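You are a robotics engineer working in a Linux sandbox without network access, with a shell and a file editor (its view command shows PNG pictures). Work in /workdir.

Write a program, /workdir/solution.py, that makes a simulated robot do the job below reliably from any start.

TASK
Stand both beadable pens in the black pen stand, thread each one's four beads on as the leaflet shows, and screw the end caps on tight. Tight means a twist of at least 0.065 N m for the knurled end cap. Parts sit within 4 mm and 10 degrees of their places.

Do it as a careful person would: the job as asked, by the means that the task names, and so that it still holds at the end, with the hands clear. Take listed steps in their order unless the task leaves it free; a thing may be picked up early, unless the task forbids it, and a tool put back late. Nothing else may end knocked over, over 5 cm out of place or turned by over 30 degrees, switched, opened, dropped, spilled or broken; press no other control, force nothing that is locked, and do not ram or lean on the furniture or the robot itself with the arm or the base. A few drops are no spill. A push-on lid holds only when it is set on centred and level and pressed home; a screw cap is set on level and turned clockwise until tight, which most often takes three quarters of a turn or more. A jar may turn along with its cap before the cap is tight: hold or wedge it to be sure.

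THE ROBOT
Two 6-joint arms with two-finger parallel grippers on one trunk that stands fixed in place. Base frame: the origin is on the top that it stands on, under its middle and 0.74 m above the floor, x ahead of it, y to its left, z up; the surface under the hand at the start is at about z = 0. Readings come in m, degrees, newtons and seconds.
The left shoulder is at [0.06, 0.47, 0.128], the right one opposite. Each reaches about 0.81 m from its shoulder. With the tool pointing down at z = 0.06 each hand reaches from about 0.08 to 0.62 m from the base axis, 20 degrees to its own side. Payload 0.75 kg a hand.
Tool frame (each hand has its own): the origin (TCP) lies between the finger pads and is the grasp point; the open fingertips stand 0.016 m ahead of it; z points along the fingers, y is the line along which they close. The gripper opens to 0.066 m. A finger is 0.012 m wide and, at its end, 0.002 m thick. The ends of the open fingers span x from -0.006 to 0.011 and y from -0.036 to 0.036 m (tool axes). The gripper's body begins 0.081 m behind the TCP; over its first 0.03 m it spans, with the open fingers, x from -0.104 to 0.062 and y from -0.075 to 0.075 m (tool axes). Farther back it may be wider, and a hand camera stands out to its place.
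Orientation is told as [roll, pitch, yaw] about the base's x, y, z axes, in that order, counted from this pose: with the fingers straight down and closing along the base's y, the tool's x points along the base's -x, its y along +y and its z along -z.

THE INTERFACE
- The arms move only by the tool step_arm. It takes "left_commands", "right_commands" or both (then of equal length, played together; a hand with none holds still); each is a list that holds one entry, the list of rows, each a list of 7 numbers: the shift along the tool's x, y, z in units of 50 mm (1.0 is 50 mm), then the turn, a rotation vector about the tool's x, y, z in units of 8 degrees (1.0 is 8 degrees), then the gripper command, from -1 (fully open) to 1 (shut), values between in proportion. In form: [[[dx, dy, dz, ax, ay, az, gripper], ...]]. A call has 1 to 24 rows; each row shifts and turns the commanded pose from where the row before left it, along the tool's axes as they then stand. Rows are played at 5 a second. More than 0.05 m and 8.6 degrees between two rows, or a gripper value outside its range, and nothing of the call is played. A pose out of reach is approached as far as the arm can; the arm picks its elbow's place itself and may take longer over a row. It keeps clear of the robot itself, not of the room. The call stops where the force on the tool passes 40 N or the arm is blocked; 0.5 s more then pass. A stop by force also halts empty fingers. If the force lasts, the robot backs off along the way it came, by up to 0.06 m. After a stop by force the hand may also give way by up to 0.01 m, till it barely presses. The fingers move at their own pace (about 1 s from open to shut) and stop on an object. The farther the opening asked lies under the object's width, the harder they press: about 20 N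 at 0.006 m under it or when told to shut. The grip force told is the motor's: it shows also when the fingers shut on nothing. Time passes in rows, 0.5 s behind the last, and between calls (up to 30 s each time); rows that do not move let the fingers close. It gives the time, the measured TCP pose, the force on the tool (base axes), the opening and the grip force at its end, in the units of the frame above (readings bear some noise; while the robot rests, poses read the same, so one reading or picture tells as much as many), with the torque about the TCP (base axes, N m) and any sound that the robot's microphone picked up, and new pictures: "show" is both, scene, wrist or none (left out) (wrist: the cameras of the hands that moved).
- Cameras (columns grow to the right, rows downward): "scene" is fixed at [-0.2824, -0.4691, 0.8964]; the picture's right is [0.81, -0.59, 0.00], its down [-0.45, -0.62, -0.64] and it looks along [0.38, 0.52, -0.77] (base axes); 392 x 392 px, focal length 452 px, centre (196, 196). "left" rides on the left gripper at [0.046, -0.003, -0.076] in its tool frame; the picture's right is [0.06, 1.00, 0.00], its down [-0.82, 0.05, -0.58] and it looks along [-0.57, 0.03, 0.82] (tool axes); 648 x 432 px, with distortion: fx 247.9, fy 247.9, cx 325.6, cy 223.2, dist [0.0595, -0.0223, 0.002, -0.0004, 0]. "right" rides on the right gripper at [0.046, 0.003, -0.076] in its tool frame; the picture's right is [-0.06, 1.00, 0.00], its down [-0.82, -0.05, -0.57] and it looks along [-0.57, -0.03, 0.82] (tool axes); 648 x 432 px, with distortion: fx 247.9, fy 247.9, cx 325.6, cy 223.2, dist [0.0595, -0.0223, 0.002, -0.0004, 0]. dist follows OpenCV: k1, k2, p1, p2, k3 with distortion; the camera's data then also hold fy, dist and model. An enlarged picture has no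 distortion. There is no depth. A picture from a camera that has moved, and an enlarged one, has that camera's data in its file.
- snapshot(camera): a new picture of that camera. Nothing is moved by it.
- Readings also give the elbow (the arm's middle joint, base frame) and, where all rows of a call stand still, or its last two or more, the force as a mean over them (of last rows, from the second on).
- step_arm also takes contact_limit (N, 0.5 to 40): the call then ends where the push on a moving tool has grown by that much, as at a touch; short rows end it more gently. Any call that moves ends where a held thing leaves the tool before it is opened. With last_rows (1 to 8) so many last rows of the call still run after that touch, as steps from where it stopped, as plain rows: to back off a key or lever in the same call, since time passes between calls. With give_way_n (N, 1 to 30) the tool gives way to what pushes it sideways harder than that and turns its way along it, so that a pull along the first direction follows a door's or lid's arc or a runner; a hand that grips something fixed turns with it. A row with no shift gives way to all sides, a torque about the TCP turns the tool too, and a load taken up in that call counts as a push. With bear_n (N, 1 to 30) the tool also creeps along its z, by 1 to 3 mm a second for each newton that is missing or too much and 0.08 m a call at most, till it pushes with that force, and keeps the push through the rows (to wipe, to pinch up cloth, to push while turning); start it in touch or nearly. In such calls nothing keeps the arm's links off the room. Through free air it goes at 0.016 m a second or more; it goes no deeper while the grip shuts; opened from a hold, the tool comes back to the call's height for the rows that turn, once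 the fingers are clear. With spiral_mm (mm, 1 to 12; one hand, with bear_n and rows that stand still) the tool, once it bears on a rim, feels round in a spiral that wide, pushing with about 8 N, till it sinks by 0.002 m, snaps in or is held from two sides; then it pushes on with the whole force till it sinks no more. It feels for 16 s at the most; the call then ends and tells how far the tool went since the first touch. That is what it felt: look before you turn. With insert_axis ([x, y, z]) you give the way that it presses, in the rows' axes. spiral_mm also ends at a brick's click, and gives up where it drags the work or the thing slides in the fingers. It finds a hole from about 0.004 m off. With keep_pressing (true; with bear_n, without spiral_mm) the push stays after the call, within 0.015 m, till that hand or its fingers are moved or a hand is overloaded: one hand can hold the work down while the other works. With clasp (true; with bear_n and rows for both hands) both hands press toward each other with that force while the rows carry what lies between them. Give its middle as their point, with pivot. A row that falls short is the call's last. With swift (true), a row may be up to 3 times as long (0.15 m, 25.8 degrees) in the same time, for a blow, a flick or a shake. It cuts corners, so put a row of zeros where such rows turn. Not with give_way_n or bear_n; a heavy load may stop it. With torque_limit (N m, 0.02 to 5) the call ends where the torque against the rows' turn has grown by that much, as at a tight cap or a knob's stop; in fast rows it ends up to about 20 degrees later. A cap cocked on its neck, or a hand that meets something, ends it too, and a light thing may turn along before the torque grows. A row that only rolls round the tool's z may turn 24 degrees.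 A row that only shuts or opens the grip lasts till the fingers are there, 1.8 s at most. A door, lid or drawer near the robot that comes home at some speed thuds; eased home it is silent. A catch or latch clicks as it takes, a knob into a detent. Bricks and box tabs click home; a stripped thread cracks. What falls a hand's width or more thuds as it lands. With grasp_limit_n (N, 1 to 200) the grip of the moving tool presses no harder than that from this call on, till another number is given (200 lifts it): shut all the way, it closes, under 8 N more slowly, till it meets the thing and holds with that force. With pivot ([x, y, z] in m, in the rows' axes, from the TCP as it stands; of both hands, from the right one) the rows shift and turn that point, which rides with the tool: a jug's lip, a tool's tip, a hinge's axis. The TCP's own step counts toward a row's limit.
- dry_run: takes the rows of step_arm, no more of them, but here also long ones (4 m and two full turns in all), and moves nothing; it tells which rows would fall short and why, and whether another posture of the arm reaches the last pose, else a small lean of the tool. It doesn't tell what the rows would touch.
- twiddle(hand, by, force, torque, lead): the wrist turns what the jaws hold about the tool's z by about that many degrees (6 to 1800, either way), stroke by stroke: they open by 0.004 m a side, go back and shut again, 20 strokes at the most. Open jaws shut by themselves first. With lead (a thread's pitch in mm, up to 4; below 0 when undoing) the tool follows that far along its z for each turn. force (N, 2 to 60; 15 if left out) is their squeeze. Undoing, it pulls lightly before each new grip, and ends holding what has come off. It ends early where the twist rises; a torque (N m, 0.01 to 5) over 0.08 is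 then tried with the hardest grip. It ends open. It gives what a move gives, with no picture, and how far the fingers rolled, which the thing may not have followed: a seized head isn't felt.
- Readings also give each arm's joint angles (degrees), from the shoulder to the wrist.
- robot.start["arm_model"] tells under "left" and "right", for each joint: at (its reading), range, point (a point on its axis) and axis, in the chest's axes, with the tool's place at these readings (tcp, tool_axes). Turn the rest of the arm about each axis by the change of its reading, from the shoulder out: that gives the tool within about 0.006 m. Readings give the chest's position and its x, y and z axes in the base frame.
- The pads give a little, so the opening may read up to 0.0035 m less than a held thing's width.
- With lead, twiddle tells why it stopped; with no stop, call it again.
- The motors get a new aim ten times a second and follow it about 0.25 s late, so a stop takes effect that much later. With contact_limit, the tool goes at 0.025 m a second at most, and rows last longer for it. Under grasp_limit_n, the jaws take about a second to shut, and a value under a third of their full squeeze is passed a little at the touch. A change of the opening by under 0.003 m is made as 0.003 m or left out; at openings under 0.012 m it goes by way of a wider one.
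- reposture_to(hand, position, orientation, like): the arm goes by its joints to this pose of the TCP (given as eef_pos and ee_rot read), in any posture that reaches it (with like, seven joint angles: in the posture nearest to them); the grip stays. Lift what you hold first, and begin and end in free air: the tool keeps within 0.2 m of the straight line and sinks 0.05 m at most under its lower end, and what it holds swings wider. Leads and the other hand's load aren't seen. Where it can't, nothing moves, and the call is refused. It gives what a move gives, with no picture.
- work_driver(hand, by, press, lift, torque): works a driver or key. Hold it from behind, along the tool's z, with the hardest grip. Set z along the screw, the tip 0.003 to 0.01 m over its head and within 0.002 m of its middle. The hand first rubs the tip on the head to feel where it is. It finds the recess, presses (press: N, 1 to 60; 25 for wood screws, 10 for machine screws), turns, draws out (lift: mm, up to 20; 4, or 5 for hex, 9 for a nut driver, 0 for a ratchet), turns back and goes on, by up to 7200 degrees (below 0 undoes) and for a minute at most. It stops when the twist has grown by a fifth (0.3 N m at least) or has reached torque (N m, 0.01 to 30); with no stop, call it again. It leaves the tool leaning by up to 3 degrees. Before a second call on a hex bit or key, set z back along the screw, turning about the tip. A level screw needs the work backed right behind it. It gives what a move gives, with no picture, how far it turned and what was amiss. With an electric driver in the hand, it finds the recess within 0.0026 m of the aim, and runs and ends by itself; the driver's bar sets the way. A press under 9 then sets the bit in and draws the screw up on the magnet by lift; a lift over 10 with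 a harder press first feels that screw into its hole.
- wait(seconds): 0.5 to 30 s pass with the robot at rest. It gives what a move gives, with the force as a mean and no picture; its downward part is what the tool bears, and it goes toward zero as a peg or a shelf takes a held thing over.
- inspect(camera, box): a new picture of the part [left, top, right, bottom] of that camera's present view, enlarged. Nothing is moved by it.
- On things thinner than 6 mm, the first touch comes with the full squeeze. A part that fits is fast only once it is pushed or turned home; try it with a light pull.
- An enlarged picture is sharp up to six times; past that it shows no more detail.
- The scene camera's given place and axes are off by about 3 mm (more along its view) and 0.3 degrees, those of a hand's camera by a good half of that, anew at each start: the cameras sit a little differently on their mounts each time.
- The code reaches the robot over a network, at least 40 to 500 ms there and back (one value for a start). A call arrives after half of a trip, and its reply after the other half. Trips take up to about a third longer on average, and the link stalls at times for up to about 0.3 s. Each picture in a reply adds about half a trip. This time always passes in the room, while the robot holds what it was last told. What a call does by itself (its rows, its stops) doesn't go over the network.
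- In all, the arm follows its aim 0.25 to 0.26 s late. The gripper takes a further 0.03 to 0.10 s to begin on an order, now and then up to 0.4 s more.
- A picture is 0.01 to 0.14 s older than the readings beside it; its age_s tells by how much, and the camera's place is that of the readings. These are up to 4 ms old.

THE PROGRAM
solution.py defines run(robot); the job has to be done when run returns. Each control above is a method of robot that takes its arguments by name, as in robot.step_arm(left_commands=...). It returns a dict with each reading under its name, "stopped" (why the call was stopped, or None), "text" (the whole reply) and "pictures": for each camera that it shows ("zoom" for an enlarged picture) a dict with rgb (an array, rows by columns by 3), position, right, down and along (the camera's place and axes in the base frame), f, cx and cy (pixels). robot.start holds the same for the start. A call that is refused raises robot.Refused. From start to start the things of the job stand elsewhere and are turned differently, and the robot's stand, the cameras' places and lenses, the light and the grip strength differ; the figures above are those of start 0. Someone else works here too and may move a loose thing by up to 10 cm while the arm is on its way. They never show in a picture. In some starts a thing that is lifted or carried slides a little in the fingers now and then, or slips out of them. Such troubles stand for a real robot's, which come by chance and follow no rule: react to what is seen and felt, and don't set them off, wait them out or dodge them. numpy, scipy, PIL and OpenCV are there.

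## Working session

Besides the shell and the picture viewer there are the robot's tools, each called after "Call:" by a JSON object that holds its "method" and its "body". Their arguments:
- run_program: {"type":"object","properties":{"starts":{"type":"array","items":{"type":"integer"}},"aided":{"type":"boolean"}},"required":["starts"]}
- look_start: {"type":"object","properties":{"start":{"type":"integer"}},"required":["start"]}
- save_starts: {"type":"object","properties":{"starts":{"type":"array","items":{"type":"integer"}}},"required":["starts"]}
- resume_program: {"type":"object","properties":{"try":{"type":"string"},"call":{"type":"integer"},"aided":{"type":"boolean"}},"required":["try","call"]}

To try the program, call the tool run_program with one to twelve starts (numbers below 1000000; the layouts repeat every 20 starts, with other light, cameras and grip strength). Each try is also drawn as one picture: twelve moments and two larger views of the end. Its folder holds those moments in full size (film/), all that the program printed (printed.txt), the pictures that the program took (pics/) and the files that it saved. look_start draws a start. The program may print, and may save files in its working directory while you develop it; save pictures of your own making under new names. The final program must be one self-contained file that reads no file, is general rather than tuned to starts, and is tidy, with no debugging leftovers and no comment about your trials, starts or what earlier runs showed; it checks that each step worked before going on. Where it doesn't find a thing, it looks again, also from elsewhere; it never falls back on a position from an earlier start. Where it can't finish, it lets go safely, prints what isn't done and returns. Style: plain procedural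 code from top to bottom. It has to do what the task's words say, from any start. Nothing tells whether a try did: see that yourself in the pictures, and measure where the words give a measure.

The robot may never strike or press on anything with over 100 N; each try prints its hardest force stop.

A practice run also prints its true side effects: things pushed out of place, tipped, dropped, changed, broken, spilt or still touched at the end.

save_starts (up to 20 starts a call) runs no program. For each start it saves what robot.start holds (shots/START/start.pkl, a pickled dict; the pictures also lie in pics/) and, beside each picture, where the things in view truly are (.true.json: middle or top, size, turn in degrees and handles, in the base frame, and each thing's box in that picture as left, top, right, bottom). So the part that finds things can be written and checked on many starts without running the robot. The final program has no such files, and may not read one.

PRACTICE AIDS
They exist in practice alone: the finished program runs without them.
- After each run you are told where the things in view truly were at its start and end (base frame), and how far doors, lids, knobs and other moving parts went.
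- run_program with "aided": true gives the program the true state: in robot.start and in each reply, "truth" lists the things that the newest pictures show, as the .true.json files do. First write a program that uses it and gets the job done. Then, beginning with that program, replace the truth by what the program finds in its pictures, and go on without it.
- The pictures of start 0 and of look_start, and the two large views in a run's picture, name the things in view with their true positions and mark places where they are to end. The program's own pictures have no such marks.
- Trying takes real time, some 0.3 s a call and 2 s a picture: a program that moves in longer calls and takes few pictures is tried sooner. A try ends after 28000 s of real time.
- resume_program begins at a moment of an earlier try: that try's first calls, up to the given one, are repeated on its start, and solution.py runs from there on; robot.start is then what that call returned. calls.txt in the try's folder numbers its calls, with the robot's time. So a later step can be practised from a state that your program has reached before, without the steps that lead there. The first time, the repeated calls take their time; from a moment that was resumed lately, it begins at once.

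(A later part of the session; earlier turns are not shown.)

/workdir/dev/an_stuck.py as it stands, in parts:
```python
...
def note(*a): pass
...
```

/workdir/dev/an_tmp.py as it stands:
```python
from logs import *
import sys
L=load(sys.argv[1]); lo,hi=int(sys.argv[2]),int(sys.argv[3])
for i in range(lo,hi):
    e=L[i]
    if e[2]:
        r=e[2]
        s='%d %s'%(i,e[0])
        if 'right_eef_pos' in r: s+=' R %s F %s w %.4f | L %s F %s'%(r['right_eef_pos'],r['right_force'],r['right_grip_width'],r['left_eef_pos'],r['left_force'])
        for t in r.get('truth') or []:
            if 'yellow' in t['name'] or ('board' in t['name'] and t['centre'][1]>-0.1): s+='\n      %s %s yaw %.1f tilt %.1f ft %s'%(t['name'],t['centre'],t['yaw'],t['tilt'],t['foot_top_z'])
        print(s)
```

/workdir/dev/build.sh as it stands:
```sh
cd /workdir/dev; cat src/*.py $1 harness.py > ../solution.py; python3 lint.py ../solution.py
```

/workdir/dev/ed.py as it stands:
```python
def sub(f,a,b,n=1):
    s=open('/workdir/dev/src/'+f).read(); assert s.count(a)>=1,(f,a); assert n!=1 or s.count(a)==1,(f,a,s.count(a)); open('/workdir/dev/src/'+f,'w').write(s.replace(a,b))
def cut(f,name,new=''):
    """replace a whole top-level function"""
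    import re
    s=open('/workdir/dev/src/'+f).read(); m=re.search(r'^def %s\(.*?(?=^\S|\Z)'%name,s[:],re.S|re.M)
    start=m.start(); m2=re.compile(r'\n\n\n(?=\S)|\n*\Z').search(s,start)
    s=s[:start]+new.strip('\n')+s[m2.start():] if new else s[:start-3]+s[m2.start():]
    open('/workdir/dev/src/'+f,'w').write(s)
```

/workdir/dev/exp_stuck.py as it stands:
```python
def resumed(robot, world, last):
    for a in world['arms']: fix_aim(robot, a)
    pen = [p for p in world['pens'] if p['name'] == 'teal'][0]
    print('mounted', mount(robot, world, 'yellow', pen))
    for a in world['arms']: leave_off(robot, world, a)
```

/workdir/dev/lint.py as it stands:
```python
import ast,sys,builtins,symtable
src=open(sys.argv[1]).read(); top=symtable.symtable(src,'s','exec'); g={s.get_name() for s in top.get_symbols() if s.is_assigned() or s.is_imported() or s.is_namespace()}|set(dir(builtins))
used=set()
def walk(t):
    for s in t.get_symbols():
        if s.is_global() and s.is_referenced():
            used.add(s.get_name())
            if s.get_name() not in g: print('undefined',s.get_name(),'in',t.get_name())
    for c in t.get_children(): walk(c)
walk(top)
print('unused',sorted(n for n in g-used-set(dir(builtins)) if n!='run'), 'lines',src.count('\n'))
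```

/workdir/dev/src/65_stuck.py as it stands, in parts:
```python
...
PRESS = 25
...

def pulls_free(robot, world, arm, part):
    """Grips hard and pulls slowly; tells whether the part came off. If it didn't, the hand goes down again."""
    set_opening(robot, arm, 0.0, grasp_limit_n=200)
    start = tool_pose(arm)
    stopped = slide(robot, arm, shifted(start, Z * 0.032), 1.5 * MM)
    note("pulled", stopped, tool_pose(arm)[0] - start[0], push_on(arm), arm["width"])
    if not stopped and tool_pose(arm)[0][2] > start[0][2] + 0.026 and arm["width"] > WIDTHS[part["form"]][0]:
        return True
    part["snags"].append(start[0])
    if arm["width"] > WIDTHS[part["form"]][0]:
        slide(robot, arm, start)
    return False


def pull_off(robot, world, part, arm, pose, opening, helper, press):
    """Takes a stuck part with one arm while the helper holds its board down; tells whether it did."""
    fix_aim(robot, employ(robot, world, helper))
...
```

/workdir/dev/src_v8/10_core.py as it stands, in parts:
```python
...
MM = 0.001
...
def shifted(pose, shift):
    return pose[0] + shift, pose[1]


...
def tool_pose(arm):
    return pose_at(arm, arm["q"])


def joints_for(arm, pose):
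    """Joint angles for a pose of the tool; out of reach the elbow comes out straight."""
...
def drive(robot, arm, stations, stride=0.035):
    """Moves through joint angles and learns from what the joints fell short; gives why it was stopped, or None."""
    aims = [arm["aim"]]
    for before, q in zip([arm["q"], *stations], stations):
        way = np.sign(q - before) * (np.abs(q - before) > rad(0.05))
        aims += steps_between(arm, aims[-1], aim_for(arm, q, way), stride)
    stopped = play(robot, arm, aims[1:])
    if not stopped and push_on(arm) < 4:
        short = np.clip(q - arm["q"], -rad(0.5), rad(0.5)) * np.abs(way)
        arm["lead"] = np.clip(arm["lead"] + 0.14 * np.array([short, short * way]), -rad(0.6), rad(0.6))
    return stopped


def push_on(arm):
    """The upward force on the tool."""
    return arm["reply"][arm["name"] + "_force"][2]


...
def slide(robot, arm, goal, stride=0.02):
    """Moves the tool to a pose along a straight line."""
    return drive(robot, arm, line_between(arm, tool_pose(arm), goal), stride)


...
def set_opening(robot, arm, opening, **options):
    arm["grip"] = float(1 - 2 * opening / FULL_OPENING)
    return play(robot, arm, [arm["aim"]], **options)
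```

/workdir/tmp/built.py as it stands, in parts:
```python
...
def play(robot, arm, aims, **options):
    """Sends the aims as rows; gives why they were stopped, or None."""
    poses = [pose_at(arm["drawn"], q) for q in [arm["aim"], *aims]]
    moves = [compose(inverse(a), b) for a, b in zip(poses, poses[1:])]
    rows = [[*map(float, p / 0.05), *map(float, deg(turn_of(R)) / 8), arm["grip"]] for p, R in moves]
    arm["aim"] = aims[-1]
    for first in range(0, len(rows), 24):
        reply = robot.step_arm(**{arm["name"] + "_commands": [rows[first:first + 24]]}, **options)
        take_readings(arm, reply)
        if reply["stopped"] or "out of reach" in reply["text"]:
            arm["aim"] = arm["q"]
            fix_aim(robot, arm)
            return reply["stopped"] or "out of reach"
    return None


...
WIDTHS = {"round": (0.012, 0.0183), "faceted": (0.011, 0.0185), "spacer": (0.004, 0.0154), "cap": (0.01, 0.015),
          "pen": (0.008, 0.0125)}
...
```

View /workdir/runs/048_start1010/film.png

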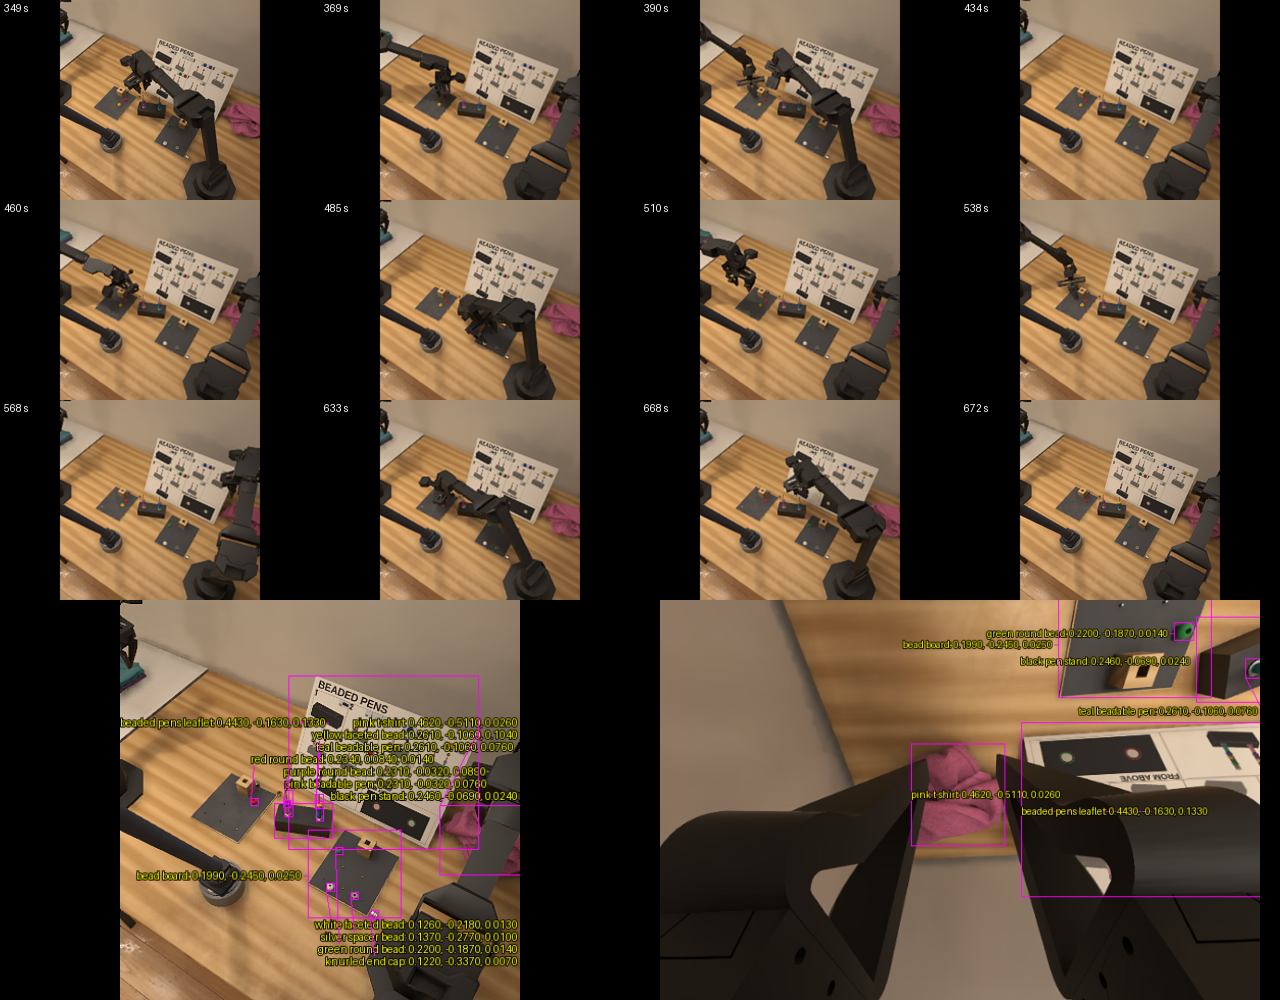

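```bash
cd /workdir/dev; python3 an_tmp.py 048_start1010 16 66 | cut -c1-150 | awk '/^[0-9]/{if(s)print s; s=$0; next}{gsub(/yellow faceted bead/,"Y");gsub(/bead board/,"B");gsub(/ +/," ");s=s" |"$0}END{print s}' | sed 's/step_arm//' | cut -c1-290; echo; python3 an_tmp.py 048_start1010 186 210 | cut -c1-150 | awk '/^[0-9]/{if(s)print s; s=$0; next}{gsub(/yellow faceted bead/,"Y");gsub(/bead board/,"B");gsub(/ +/," ");s=s" |"$0}END{print s}' | sed 's/step_arm//' | cut -c1-290; python3 show.py 048_start1010 186 210 | cut -c1-200
```

```text
16 reposture_to R [0.2587, -0.4684, 0.307] F [1.4, 0.3, 1.4] w 0.0300 | L [0.2, 0.0908, 0.0871] F [0.0, -0.7, 0.3] | Y [0.193, 0.103, 0.013] yaw -157.0 tilt 3.0 ft [0.006, 0.021] | B [0.2, 0.135, 0.025] yaw -90.0 tilt 0.0 ft [0.0, 0.05]
17  R [0.2585, -0.4685, 0.3068] F [0.4, 0.0, 1.0] w 0.0300 | L [0.2, 0.0911, 0.0872] F [1.1, -1.6, 0.4] | Y [0.193, 0.103, 0.013] yaw -157.0 tilt 3.0 ft [0.006, 0.021] | B [0.2, 0.135, 0.025] yaw -90.0 tilt 0.0 ft [0.0, 0.05]
19  R [0.2581, -0.4687, 0.3064] F [1.1, -0.3, -0.1] w 0.0300 | L [0.2428, 0.1804, 0.0816] F [2.1, -1.3, -1.1] | Y [0.193, 0.103, 0.013] yaw -157.0 tilt 3.0 ft [0.006, 0.021] | B [0.2, 0.135, 0.025] yaw -90.0 tilt 0.0 ft [0.0, 0.05]
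20  R [0.2581, -0.4687, 0.3063] F [0.6, 0.5, 0.8] w 0.0300 | L [0.2422, 0.1811, 0.0531] F [0.7, -0.1, 1.0] | Y [0.193, 0.103, 0.013] yaw -157.0 tilt 3.0 ft [0.006, 0.021] | B [0.2, 0.135, 0.025] yaw -90.0 tilt 0.0 ft [0.0, 0.05]
21  R [0.258, -0.4687, 0.3063] F [1.1, 0.4, 0.5] w 0.0300 | L [0.2206, 0.1588, 0.0268] F [0.9, 0.0, 0.7] | Y [0.193, 0.103, 0.013] yaw -157.0 tilt 3.0 ft [0.006, 0.021] | B [0.2, 0.135, 0.025] yaw -90.0 tilt 0.0 ft [0.0, 0.05]
22  R [0.258, -0.4687, 0.3062] F [-0.4, 1.3, 1.2] w 0.0300 | L [0.2201, 0.1584, 0.0233] F [0.8, -0.3, 0.9] | Y [0.193, 0.103, 0.013] yaw -157.0 tilt 3.0 ft [0.006, 0.021] | B [0.2, 0.135, 0.025] yaw -90.0 tilt 0.0 ft [0.0, 0.05]
23  R [0.2579, -0.4687, 0.3062] F [0.9, 0.3, 0.5] w 0.0300 | L [0.2211, 0.1558, 0.0232] F [-1.7, 0.6, 7.1] | Y [0.193, 0.103, 0.014] yaw -157.0 tilt 3.0 ft [0.006, 0.021] | B [0.2, 0.135, 0.025] yaw -90.0 tilt 0.0 ft [0.0, 0.05]
24  R [0.2579, -0.4688, 0.3062] F [0.8, -0.1, 1.0] w 0.0300 | L [0.2209, 0.1555, 0.023] F [0.4, 2.9, 14.7] | Y [0.193, 0.103, 0.014] yaw -157.0 tilt 3.0 ft [0.006, 0.021] | B [0.2, 0.135, 0.025] yaw -90.0 tilt 0.0 ft [0.0, 0.05]
25  R [0.2578, -0.4688, 0.3062] F [1.0, 0.8, 0.5] w 0.0300 | L [0.2213, 0.155, 0.023] F [-1.2, 6.3, 22.5] | Y [0.193, 0.103, 0.014] yaw -157.0 tilt 3.0 ft [0.006, 0.021] | B [0.2, 0.135, 0.025] yaw -90.0 tilt 0.0 ft [0.0, 0.05]
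26  R [0.2578, -0.4688, 0.3061] F [1.4, 0.2, 0.6] w 0.0300 | L [0.2214, 0.1545, 0.0228] F [-1.7, 8.0, 27.6] | Y [0.193, 0.103, 0.014] yaw -158.0 tilt 3.0 ft [0.006, 0.021] | B [0.2, 0.135, 0.025] yaw -90.0 tilt 0.0 ft [0.0, 0.05]
28 reposture_to R [0.2587, -0.4687, 0.3069] F [-1.0, -1.0, -1.4] w 0.0300 | L [0.2214, 0.1543, 0.0227] F [-2.0, 6.5, 27.2] | Y [0.193, 0.103, 0.014] yaw -158.0 tilt 3.0 ft [0.006, 0.021] | B [0.2, 0.135, 0.025] yaw -90.0 tilt 0.0 ft [0.0, 0.05]
29  R [0.259, -0.4694, 0.3075] F [-1.4, -0.9, -1.6] w 0.0329 | L [0.2213, 0.1541, 0.0227] F [-1.0, 5.4, 25.7] | Y [0.193, 0.102, 0.014] yaw -158.0 tilt 3.0 ft [0.006, 0.021] | B [0.2, 0.135, 0.025] yaw -90.0 tilt 0.0 ft [0.0, 0.05]
31  R [0.2879, -0.0012, 0.179] F [-1.6, -3.3, -0.8] w 0.0329 | L [0.2212, 0.1536, 0.0226] F [-0.6, 2.9, 25.1] | Y [0.193, 0.102, 0.014] yaw -158.0 tilt 4.0 ft [0.006, 0.021] | B [0.2, 0.134, 0.025] yaw -90.0 tilt 0.0 ft [0.0, 0.05]
32  R [0.1818, 0.0901, 0.1238] F [0.2, -4.9, -1.0] w 0.0329 | L [0.2212, 0.1534, 0.0226] F [-0.3, 4.1, 24.6] | Y [0.193, 0.102, 0.014] yaw -157.0 tilt 4.0 ft [0.006, 0.021] | B [0.2, 0.134, 0.025] yaw -90.0 tilt 0.0 ft [0.0, 0.05]
33  R [0.184, 0.0886, 0.0583] F [-0.4, 0.3, 0.9] w 0.0329 | L [0.2213, 0.1533, 0.0225] F [-0.7, 2.7, 24.8] | Y [0.193, 0.102, 0.014] yaw -158.0 tilt 4.0 ft [0.006, 0.022] | B [0.2, 0.134, 0.025] yaw -90.0 tilt 0.0 ft [0.0, 0.05]
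34 inspect | Y [0.193, 0.102, 0.014] yaw -158.0 tilt 4.0 ft [0.006, 0.022] | B [0.2, 0.134, 0.025] yaw -90.0 tilt 0.0 ft [0.0, 0.05]
36  R [0.186, 0.0918, 0.0352] F [0.6, -0.2, 0.8] w 0.0329 | L [0.2213, 0.1532, 0.0225] F [-1.0, 2.8, 25.9] | Y [0.193, 0.102, 0.014] yaw -157.0 tilt 4.0 ft [0.006, 0.022] | B [0.2, 0.134, 0.025] yaw -90.0 tilt 0.0 ft [0.0, 0.05]
39  R [0.1882, 0.0932, 0.0244] F [-0.8, -4.8, 2.0] w 0.0327 | L [0.2213, 0.1532, 0.0225] F [-1.9, 3.2, 25.0] | Y [0.193, 0.102, 0.014] yaw -157.0 tilt 5.0 ft [0.006, 0.022] | B [0.2, 0.134, 0.025] yaw -90.0 tilt 0.0 ft [0.0, 0.05]
41  R [0.1889, 0.097, 0.0268] F [-0.4, -2.2, 0.0] w 0.0329 | L [0.2213, 0.1531, 0.0225] F [-0.5, 2.4, 24.9] | Y [0.193, 0.101, 0.014] yaw -157.0 tilt 5.0 ft [0.006, 0.022] | B [0.2, 0.134, 0.025] yaw -90.0 tilt 0.0 ft [0.0, 0.05]
43  R [0.1882, 0.0949, 0.0265] F [-0.5, -0.6, -0.4] w 0.0329 | L [0.2215, 0.1529, 0.0227] F [-1.0, 2.9, 24.9] | Y [0.193, 0.101, 0.014] yaw -157.0 tilt 5.0 ft [0.006, 0.022] | B [0.2, 0.134, 0.025] yaw -90.0 tilt 0.0 ft [0.0, 0.05]
45  R [0.1893, 0.0931, 0.0264] F [-3.1, -6.5, 2.9] w 0.0167 | L [0.2215, 0.1528, 0.0227] F [-0.3, 3.7, 23.5] | Y [0.193, 0.101, 0.013] yaw -157.0 tilt 3.0 ft [0.006, 0.021] | B [0.2, 0.134, 0.025] yaw -90.0 tilt 0.0 ft [0.0, 0.05]
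47  R [0.1893, 0.0932, 0.0264] F [-0.3, -1.7, -0.4] w 0.0159 | L [0.2215, 0.1527, 0.0227] F [-0.9, 2.8, 25.6] | Y [0.193, 0.101, 0.013] yaw -157.0 tilt 3.0 ft [0.006, 0.021] | B [0.2, 0.134, 0.025] yaw -90.0 tilt 0.0 ft [0.0, 0.05]
48  R [0.1878, 0.0846, 0.0284] F [0.7, 0.0, -15.9] w 0.0159 | L [0.2217, 0.1514, 0.0228] F [-0.1, 0.0, 26.8] | Y [0.191, 0.092, 0.015] yaw -156.0 tilt 5.0 ft [0.007, 0.023] | B [0.198, 0.124, 0.025] yaw -89.0 tilt 0.0 ft [0.0, 0.051]
49  R [0.1888, 0.0837, 0.0321] F [0.0, 0.0, -18.9] w 0.0159 | L [0.2218, 0.1509, 0.0243] F [-0.9, 0.7, 29.5] | Y [0.193, 0.091, 0.018] yaw -156.0 tilt 6.0 ft [0.01, 0.026] | B [0.199, 0.124, 0.028] yaw -88.0 tilt 2.0 ft [0.0, 0.055]
51  R [0.1891, 0.0876, 0.0277] F [-1.3, -7.5, 5.6] w 0.0159 | L [0.2218, 0.1512, 0.0225] F [-0.5, 1.1, 23.8] | Y [0.193, 0.095, 0.015] yaw -156.0 tilt 5.0 ft [0.007, 0.023] | B [0.199, 0.128, 0.025] yaw -89.0 tilt 0.0 ft [0.0, 0.05]
52  R [0.1888, 0.0875, 0.0277] F [0.1, 1.4, 0.1] w 0.0319 | L [0.2218, 0.1511, 0.0225] F [0.4, 0.6, 24.5] | Y [0.192, 0.095, 0.014] yaw -157.0 tilt 5.0 ft [0.006, 0.022] | B [0.199, 0.128, 0.025] yaw -89.0 tilt 0.0 ft [0.0, 0.05]
53  R [0.185, 0.0825, 0.0629] F [0.5, 0.0, -0.9] w 0.0319 | L [0.2218, 0.1511, 0.0225] F [-0.2, 0.8, 23.8] | Y [0.193, 0.095, 0.014] yaw -156.0 tilt 5.0 ft [0.006, 0.022] | B [0.199, 0.128, 0.025] yaw -89.0 tilt 0.0 ft [0.0, 0.05]
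54  R [0.185, 0.0828, 0.0638] F [0.2, 0.0, -1.6] w 0.0319 | L [0.2425, 0.1809, 0.0517] F [-0.2, -0.4, -1.7] | Y [0.193, 0.095, 0.014] yaw -157.0 tilt 5.0 ft [0.006, 0.022] | B [0.199, 0.128, 0.025] yaw -89.0 tilt 0.0 ft [0.0, 0.05]
56  R [0.1849, 0.0835, 0.0664] F [0.2, 0.6, -1.1] w 0.0319 | L [0.2719, 0.454, 0.299] F [-0.3, 0.3, -0.9] | Y [0.193, 0.095, 0.014] yaw -155.0 tilt 4.0 ft [0.006, 0.022] | B [0.199, 0.128, 0.025] yaw -89.0 tilt 0.0 ft [0.0, 0.05]
57  R [0.1848, 0.0837, 0.0668] F [0.6, 0.2, -0.6] w 0.0319 | L [0.2631, 0.466, 0.3099] F [-0.6, 0.1, -1.4] | Y [0.193, 0.095, 0.014] yaw -156.0 tilt 5.0 ft [0.006, 0.022] | B [0.199, 0.128, 0.025] yaw -89.0 tilt 0.0 ft [0.0, 0.05]
59  R [0.185, 0.0829, 0.1247] F [-0.4, 0.3, -0.8] w 0.0319 | L [0.2633, 0.4661, 0.3104] F [0.0, 0.8, -1.9] | Y [0.193, 0.095, 0.014] yaw -157.0 tilt 5.0 ft [0.006, 0.022] | B [0.199, 0.128, 0.025] yaw -89.0 tilt 0.0 ft [0.0, 0.05]
60  R [0.3223, -0.4119, 0.3049] F [1.4, 1.0, 1.0] w 0.0319 | L [0.2634, 0.4667, 0.3118] F [-0.5, 0.0, -0.8] | Y [0.193, 0.094, 0.014] yaw -156.0 tilt 5.0 ft [0.006, 0.022]
61  R [0.259, -0.4701, 0.3095] F [1.2, 0.0, 1.6] w 0.0319 | L [0.2634, 0.4667, 0.3121] F [0.3, -0.7, -1.0] | Y [0.193, 0.094, 0.014] yaw -156.0 tilt 5.0 ft [0.005, 0.022]
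62  R [0.2585, -0.4702, 0.309] F [1.2, 0.1, 2.0] w 0.0319 | L [0.2629, 0.4667, 0.3124] F [-1.4, 0.3, -1.0] | Y [0.193, 0.094, 0.013] yaw -157.0 tilt 5.0 ft [0.005, 0.022]
64  R [0.2581, -0.4702, 0.3085] F [1.1, 0.0, 0.5] w 0.0319 | L [0.1273, 0.1017, 0.2271] F [-0.3, 2.2, -0.7] | Y [0.193, 0.094, 0.013] yaw -157.0 tilt 5.0 ft [0.005, 0.022] | B [0.199, 0.128, 0.025] yaw -89.0 tilt 0.0 ft [0.0, 0.05]
65 inspect | Y [0.193, 0.094, 0.013] yaw -157.0 tilt 5.0 ft [0.005, 0.022] | B [0.199, 0.128, 0.025] yaw -89.0 tilt 0.0 ft [0.0, 0.05]

186  R [0.2587, -0.4707, 0.3142] F [1.6, -0.1, -0.4] w 0.0659 | L [0.2191, 0.1469, 0.0233] F [-2.8, 7.6, 17.6] | Y [0.198, 0.089, 0.013] yaw -178.0 tilt 0.0 ft [0.006, 0.02] | B [0.2, 0.127, 0.025] yaw -89.0 tilt 0.0 ft [0.0, 0.05]
187  R [0.2586, -0.4707, 0.3142] F [0.2, 0.1, 0.3] w 0.0659 | L [0.2192, 0.1465, 0.0231] F [-3.3, 8.9, 22.1] | Y [0.198, 0.089, 0.013] yaw -178.0 tilt 0.0 ft [0.006, 0.02] | B [0.2, 0.127, 0.025] yaw -89.0 tilt 0.0 ft [0.0, 0.05]
188  R [0.2586, -0.4707, 0.3143] F [0.3, -0.3, 0.3] w 0.0659 | L [0.2194, 0.1461, 0.0229] F [-5.4, 9.9, 27.8] | Y [0.198, 0.089, 0.013] yaw -179.0 tilt 0.0 ft [0.006, 0.02] | B [0.2, 0.126, 0.025] yaw -89.0 tilt 0.0 ft [0.0, 0.05]
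190 reposture_to R [0.2596, -0.4711, 0.314] F [0.3, -0.4, 1.8] w 0.0659 | L [0.2195, 0.1459, 0.0228] F [-4.0, 8.9, 26.4] | Y [0.198, 0.089, 0.013] yaw -179.0 tilt 0.0 ft [0.006, 0.02] | B [0.2, 0.126, 0.025] yaw -89.0 tilt 0.0 ft [0.0, 0.05]
191  R [0.2594, -0.4711, 0.313] F [0.8, -0.6, -0.1] w 0.0319 | L [0.2196, 0.1457, 0.0228] F [-3.8, 7.5, 27.4] | Y [0.199, 0.089, 0.013] yaw -179.0 tilt 0.0 ft [0.006, 0.02] | B [0.2, 0.126, 0.025] yaw -89.0 tilt 0.0 ft [0.0, 0.05]
193  R [0.2865, -0.0096, 0.177] F [-2.1, -2.7, -1.4] w 0.0319 | L [0.22, 0.1445, 0.0227] F [-2.8, 5.6, 24.6] | Y [0.199, 0.088, 0.013] yaw -179.0 tilt 0.0 ft [0.006, 0.02] | B [0.2, 0.125, 0.025] yaw -89.0 tilt 0.0 ft [0.0, 0.05]
194  R [0.1803, 0.0804, 0.1219] F [-1.7, -4.0, -0.1] w 0.0319 | L [0.2202, 0.1443, 0.0227] F [-2.1, 5.6, 25.2] | Y [0.199, 0.088, 0.013] yaw -179.0 tilt 0.0 ft [0.006, 0.02] | B [0.2, 0.125, 0.025] yaw -89.0 tilt 0.0 ft [0.0, 0.05]
195  R [0.1817, 0.0796, 0.0565] F [-0.6, 1.2, 1.5] w 0.0319 | L [0.2202, 0.1441, 0.0227] F [-3.4, 5.2, 25.4] | Y [0.199, 0.087, 0.013] yaw -179.0 tilt 0.0 ft [0.006, 0.02] | B [0.2, 0.125, 0.025] yaw -89.0 tilt 0.0 ft [0.0, 0.05]
196 inspect | Y [0.199, 0.087, 0.013] yaw -179.0 tilt 0.0 ft [0.006, 0.02] | B [0.2, 0.125, 0.025] yaw -89.0 tilt 0.0 ft [0.0, 0.05]
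198  R [0.1819, 0.0792, 0.0547] F [0.4, 1.0, 1.5] w 0.0319 | L [0.2412, 0.1712, 0.0517] F [-0.8, 0.8, -1.7] | Y [0.199, 0.087, 0.013] yaw -179.0 tilt 0.0 ft [0.006, 0.02] | B [0.201, 0.125, 0.025] yaw -89.0 tilt 0.0 ft [0.0, 0.05]
200  R [0.1822, 0.0784, 0.0533] F [0.6, -0.2, 0.3] w 0.0319 | L [0.272, 0.4516, 0.2999] F [-0.1, -0.3, -1.8] | Y [0.199, 0.087, 0.013] yaw -179.0 tilt 0.0 ft [0.006, 0.02] | B [0.201, 0.125, 0.025] yaw -89.0 tilt 0.0 ft [0.0, 0.05]
201  R [0.1823, 0.0783, 0.053] F [-1.0, 0.3, 0.1] w 0.0319 | L [0.2633, 0.4644, 0.3101] F [-0.8, 0.4, -1.3] | Y [0.199, 0.087, 0.013] yaw -179.0 tilt 0.0 ft [0.006, 0.02] | B [0.201, 0.125, 0.025] yaw -89.0 tilt 0.0 ft [0.0, 0.05]
203  R [0.1831, 0.0802, 0.1231] F [0.7, -0.3, -1.2] w 0.0319 | L [0.2629, 0.465, 0.3109] F [-0.2, 0.1, -1.2] | Y [0.199, 0.087, 0.013] yaw -179.0 tilt 0.0 ft [0.006, 0.02] | B [0.201, 0.125, 0.025] yaw -89.0 tilt 0.0 ft [0.0, 0.05]
204  R [0.3211, -0.4113, 0.3021] F [2.2, 0.7, 1.5] w 0.0319 | L [0.2631, 0.4654, 0.3118] F [-0.1, -0.2, -0.2] | Y [0.199, 0.087, 0.013] yaw -179.0 tilt 0.0 ft [0.006, 0.02]
205  R [0.2587, -0.4698, 0.3068] F [2.0, 0.3, 0.6] w 0.0319 | L [0.2631, 0.4654, 0.3121] F [1.0, 0.1, -0.8] | Y [0.199, 0.087, 0.013] yaw -179.0 tilt 0.0 ft [0.006, 0.02]
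206  R [0.2576, -0.4698, 0.3065] F [0.7, 1.0, 0.9] w 0.0319 | L [0.2623, 0.4656, 0.3121] F [-1.0, 0.4, -0.9] | Y [0.199, 0.087, 0.013] yaw -179.0 tilt 0.0 ft [0.006, 0.02]
208  R [0.2572, -0.4699, 0.3062] F [1.9, 0.3, 0.1] w 0.0319 | L [0.1252, 0.0915, 0.2268] F [-0.1, 2.4, -0.4] | Y [0.199, 0.087, 0.013] yaw -179.0 tilt 0.0 ft [0.006, 0.02] | B [0.201, 0.125, 0.025] yaw -89.0 tilt 0.0 ft [0.0, 0.05]
209 inspect | Y [0.199, 0.087, 0.013] yaw -179.0 tilt 0.0 ft [0.006, 0.02] | B [0.201, 0.125, 0.025] yaw -89.0 tilt 0.0 ft [0.0, 0.05]
189 c108 t540 press 12 27.8
192 c110 t542    way 3 4
197 c114 t552 sight yellow moved (1.0 -3.9 -0.2) t0/az169->t0/az-128 score -4 share 0.10 yellow
199 c115 t554    way 3 4
202 c117 t561    way 3 4
207 c121 t572    way 3 4
210 c123 t576 board left moved (1.5 -2.9 -0.3) turned [ 0.1 -0.  -0.6] share 0.94 score 0.78
cpu 37 pictures 75
```

```bash
cd /workdir/dev; cat > /tmp/e.py <<'EOF'
from ed import *
cut('65_stuck.py','pulls_free','''def pulls_free(robot, world, arm, part):
    """Grips hard and pulls more and more; tells whether the part came off. If it didn't, the hand goes down again."""
    set_opening(robot, arm, 0.0, grasp_limit_n=200)
    start = tool_pose(arm)
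    for height in range(15, 61, 5):
        stopped = drive(robot, arm, [joints_for(arm, shifted(start, Z * height * MM))], 1.5 * MM)
        note("pulled", stopped, (tool_pose(arm)[0] - start[0]) / MM, push_on(arm), arm["width"])
        if stopped or arm["width"] < WIDTHS[part["form"]][0] or push_on(arm) < -PRESS:
            break
        if tool_pose(arm)[0][2] > start[0][2] + 0.02 and push_on(arm) > -6:
            return True
    part["snags"].append(start[0])
    if arm["width"] > WIDTHS[part["form"]][0]:
        slide(robot, arm, start)
    return False
''')
sub('10_core.py','if not stopped and push_on(arm) < 4:','if not stopped and -8 < push_on(arm) < 4:')
EOF
PYTHONPATH=. python3 /tmp/e.py; python3 resume.py 039_start1010 404 exp_stuck.py
```

```text
resume try 039_start1010 call 208 ('step', 'yellow', 'teal') 349.0
```

Call:
{"method": "resume_program", "body": {"try": "039_start1010", "call": 208, "aided": true}}

```text
start 1010: the program ran to its end; ended at 454 s after 59 calls; force stops 0; side effects: none; picture: runs/049_start1010/film.png
truly, at the start (base frame, m): black pen stand middle [0.246, -0.069, 0.024], turned 112.0 degrees; pink beadable pen middle [0.258, 0.135, 0.078], turned -90.0 degrees; purple round bead middle [0.303, -0.279, 0.008], turned 24.0 degrees; white faceted bead middle [0.127, -0.218, 0.013], turned 93.0 degrees; red round bead middle [0.234, 0.094, 0.014], turned 177.0 degrees; teal beadable pen middle [0.258, -0.245, 0.078], turned -90.0 degrees; blue round bead middle [0.173, 0.045, 0.008], turned -6.0 degrees; yellow faceted bead middle [0.193, 0.103, 0.013], turned -158.0 degrees; silver spacer bead middle [0.138, -0.277, 0.01], turned 1.0 degrees; green round bead middle [0.221, -0.187, 0.014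], turned 179.0 degrees; knurled end cap middle [0.122, -0.337, 0.007], turned 179.0 degrees; pink t-shirt middle [0.462, -0.511, 0.026], its own corners (two of the hem, then the upper outer ends) [[0.48, -0.518, 0.001], [0.446, -0.46, 0.001], [0.424, -0.424, 0.005], [0.529, -0.584, 0.001]], the middle of its top edge [0.461, -0.396, 0.001], 24% lying open; beaded pens leaflet middle [0.443, -0.163, 0.133], turned -90.0 degrees; bead board middle [0.2, -0.245, 0.025], turned -90.0 degrees; folded teal t-shirt middle [0.397, 0.828, 0.031], turned -90.0 degrees; folded purple t-shirt middle [0.404, 0.829, 0.01], turned -91.0 degrees
truly, at the end (base frame, m): black pen stand middle [0.246, -0.069, 0.024], turned 112.0 degrees; pink beadable pen middle [0.231, -0.032, 0.076], turned -158.0 degrees; purple round bead middle [0.231, -0.032, 0.089], turned -97.0 degrees; gold spacer bead middle [0.298, 0.046, 0.004], turned -73.0 degrees; white faceted bead middle [0.126, -0.218, 0.013], turned 93.0 degrees; red round bead middle [0.233, 0.083, 0.014], turned 178.0 degrees; teal beadable pen middle [0.261, -0.106, 0.076], turned -68.0 degrees; blue round bead middle [0.262, -0.106, 0.089], turned -35.0 degrees; yellow faceted bead middle [0.261, -0.106, 0.104], turned 58.0 degrees; silver spacer bead middle [0.137, -0.277, 0.01], turned 1.0 degrees; green round bead middle [0.22, -0.187, 0.014], turned 179.0 degrees; knurled end cap middle [0.299, 0.111, 0.007], turned -98.0 degrees; knurled end cap middle [0.122, -0.337, 0.007], turned 179.0 degrees; pink t-shirt middle [0.462, -0.511, 0.026], its own corners (two of the hem, then the upper outer ends) [[0.48, -0.518, 0.001], [0.446, -0.46, 0.001], [0.424, -0.424, 0.005], [0.529, -0.584, 0.001]], the middle of its top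 edge [0.461, -0.396, 0.001], 24% lying open; bead board middle [0.199, -0.245, 0.025], turned -90.0 degrees; beaded pens leaflet middle [0.443, -0.163, 0.133], turned -90.0 degrees
mounted True
```

```bash
cd /workdir/dev; python3 show.py 049_start1010 -,trim,way,spot,examine,sight | cut -c1-200 | grep -v "^ *\[" | head -40; cat > tr.sh <<'EOF'
python3 an_tmp.py $1 $2 $3 | cut -c1-150 | awk '/^[0-9]/{if(s)print s; s=$0; next}{gsub(/yellow faceted bead/,"Y");gsub(/bead board/,"B");gsub(/ +/," ");s=s" |"$0}END{print s}' | sed 's/step_arm//' | cut -c1-290
EOF
sh tr.sh 049_start1010 45 68
```

```text
2 c0 t0 step resumed
12 c6 t360 board left moved (-0.6 2.0 -0.6) turned [-0.1  0.2  0. ] share 0.99 score 1.00
13 c6 t360 examined yellow (191.2 102.5 13.8) t3/az-161 hole 1.00
14 c6 t360 pull 2.2307367680820467 ('right', (array([0.19, 0.1 , 0.02]), array([[ 0.65,  0.74,  0.17],
15 c6 t360 grasp yellow cost 0.00 right (187.5 98.4 22.7) yaw-132 p15 open 32
27 c16 t381 press 12 26.9
46 c27 t400 closed yellow False w16.7 (4.9 -1.9 9.3) lean13 skew-4
49 c29 t406 pulled None [-1.67 -5.53  1.1 ] -11.1 0.0159
51 c30 t408 pulled None [-1.95 -5.93  1.59] -12.2 0.0159
53 c31 t410 pulled None [-0.73 -7.02  2.22] -17.3 0.0159
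55 c32 t412 pulled None [-0.38 -8.3   5.72] -18.8 0.0159
57 c33 t413 pulled None [-0.37 -8.99  6.83] -19.2 0.0159
59 c34 t415 pulled None [ 1.54  0.18 38.84] -2.9 0.0159
63 c36 t416 load yellow (3.9 -1.5 9.4) lean12 skew-2 w15.9
69 c39 t425 mount yellow right yaw75 p12 holds True
78 c46 t436 pen teal n=3 (259.9 -103.9 46.5) t1/az-2 share 0.58 moved (-0.2 0.2 -1.4)
81 c47 t436 load yellow (4.0 0.0 10.2) lean12 skew-3 w15.9
86 c49 t440 lower (-0.2 -0.1 0.3) None w15.9 F[0.9, 0.1, -0.1]
90 c50 t441 lower (-0.5 0.0 -0.5) None w15.9 F[1.6, 0.7, 0.9]
94 c51 t442 lower (0.2 -0.5 -0.5) None w15.9 F[1.3, 2.0, -0.2]
100 c53 t444 lower (0.3 -0.2 -1.1) None w15.9 F[1.3, 1.1, 0.1]
104 c55 t447 LOST yellow (261.8 -98.4 178.5)
cpu 4 pictures 9
45  R [0.1886, 0.0924, 0.0242] F [-0.2, -0.2, 1.4] w 0.0167 | L [0.2202, 0.1527, 0.0227] F [-1.5, 4.3, 26.4] | Y [0.193, 0.101, 0.013] yaw -157.0 tilt 3.0 ft [0.006, 0.021] | B [0.2, 0.134, 0.025] yaw -90.0 tilt 0.0 ft [0.0, 0.05]
47  R [0.1889, 0.0926, 0.0242] F [-0.6, -0.2, -0.2] w 0.0159 | L [0.2202, 0.1525, 0.0227] F [-1.3, 1.7, 25.0] | Y [0.193, 0.101, 0.013] yaw -158.0 tilt 3.0 ft [0.006, 0.021] | B [0.2, 0.134, 0.025] yaw -90.0 tilt 0.0 ft [0.0, 0.05]
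48  R [0.1871, 0.0871, 0.0253] F [-0.7, -1.8, -11.1] w 0.0159 | L [0.2211, 0.1513, 0.0228] F [0.2, 0.5, 23.2] | Y [0.191, 0.095, 0.014] yaw -157.0 tilt 4.0 ft [0.006, 0.022] | B [0.199, 0.128, 0.025] yaw -90.0 tilt 0.0 ft [0.0, 0.05]
50  R [0.1868, 0.0867, 0.0258] F [-0.1, -0.2, -12.2] w 0.0159 | L [0.2211, 0.1511, 0.0228] F [-0.9, 0.6, 24.4] | Y [0.191, 0.095, 0.014] yaw -157.0 tilt 4.0 ft [0.006, 0.022] | B [0.198, 0.127, 0.025] yaw -90.0 tilt 0.0 ft [0.0, 0.05]
52  R [0.188, 0.0856, 0.0264] F [0.7, 0.7, -17.3] w 0.0159 | L [0.2212, 0.151, 0.0228] F [0.2, 0.3, 25.9] | Y [0.192, 0.094, 0.015] yaw -157.0 tilt 5.0 ft [0.007, 0.023] | B [0.199, 0.126, 0.025] yaw -89.0 tilt 0.0 ft [0.0, 0.05]
54  R [0.1883, 0.0843, 0.0299] F [0.5, 0.1, -18.8] w 0.0159 | L [0.221, 0.1504, 0.024] F [-0.6, 0.0, 28.4] | Y [0.193, 0.092, 0.018] yaw -156.0 tilt 6.0 ft [0.01, 0.026] | B [0.199, 0.125, 0.027] yaw -89.0 tilt 2.0 ft [0.0, 0.054]
56  R [0.1883, 0.0836, 0.031] F [-0.2, 0.9, -19.2] w 0.0159 | L [0.2211, 0.1503, 0.0243] F [0.2, 1.2, 29.9] | Y [0.192, 0.091, 0.019] yaw -156.0 tilt 6.0 ft [0.011, 0.027] | B [0.199, 0.124, 0.028] yaw -89.0 tilt 2.0 ft [0.0, 0.055]
58  R [0.1904, 0.0925, 0.063] F [0.5, 1.1, -2.9] w 0.0159 | L [0.2211, 0.1511, 0.0227] F [0.1, -0.3, 23.5] | Y [0.195, 0.101, 0.051] yaw -156.0 tilt 6.0 ft [0.043, 0.059] | B [0.198, 0.124, 0.025] yaw -89.0 tilt 0.0 ft [0.0, 0.05]
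60  R [0.1906, 0.0928, 0.0648] F [0.2, 0.3, -1.2] w 0.0159 | L [0.2211, 0.1511, 0.0227] F [-0.1, -0.1, 23.8] | Y [0.195, 0.101, 0.053] yaw -156.0 tilt 6.0 ft [0.045, 0.062] | B [0.198, 0.124, 0.025] yaw -89.0 tilt 0.0 ft [0.0, 0.05]
61 inspect | Y [0.195, 0.101, 0.054] yaw -156.0 tilt 6.0 ft [0.045, 0.062] | B [0.198, 0.124, 0.025] yaw -89.0 tilt 0.0 ft [0.0, 0.05]
64  R [0.191, 0.0932, 0.0662] F [-0.5, -0.1, -0.8] w 0.0159 | L [0.2425, 0.1819, 0.0519] F [-1.3, -0.2, -0.9] | Y [0.195, 0.102, 0.055] yaw -156.0 tilt 6.0 ft [0.046, 0.063] | B [0.198, 0.124, 0.025] yaw -89.0 tilt 0.0 ft [0.0, 0.05]
66  R [0.1908, 0.0941, 0.0686] F [0.3, 0.7, -1.2] w 0.0159 | L [0.2708, 0.4523, 0.2996] F [-0.2, -0.9, -2.4] | Y [0.195, 0.103, 0.057] yaw -156.0 tilt 6.0 ft [0.049, 0.065] | B [0.198, 0.124, 0.025] yaw -89.0 tilt 0.0 ft [0.0, 0.05]
67  R [0.1908, 0.0942, 0.0689] F [-0.6, 1.1, -0.1] w 0.0159 | L [0.2638, 0.4649, 0.3104] F [0.2, -0.1, -1.4] | Y [0.195, 0.103, 0.057] yaw -156.0 tilt 6.0 ft [0.049, 0.065] | B [0.198, 0.124, 0.025] yaw -89.0 tilt 0.0 ft [0.0, 0.05]
```

```bash
cd /workdir/dev; sh build.sh; cp -r src src_v9
```

```text
unused [] lines 2112
```

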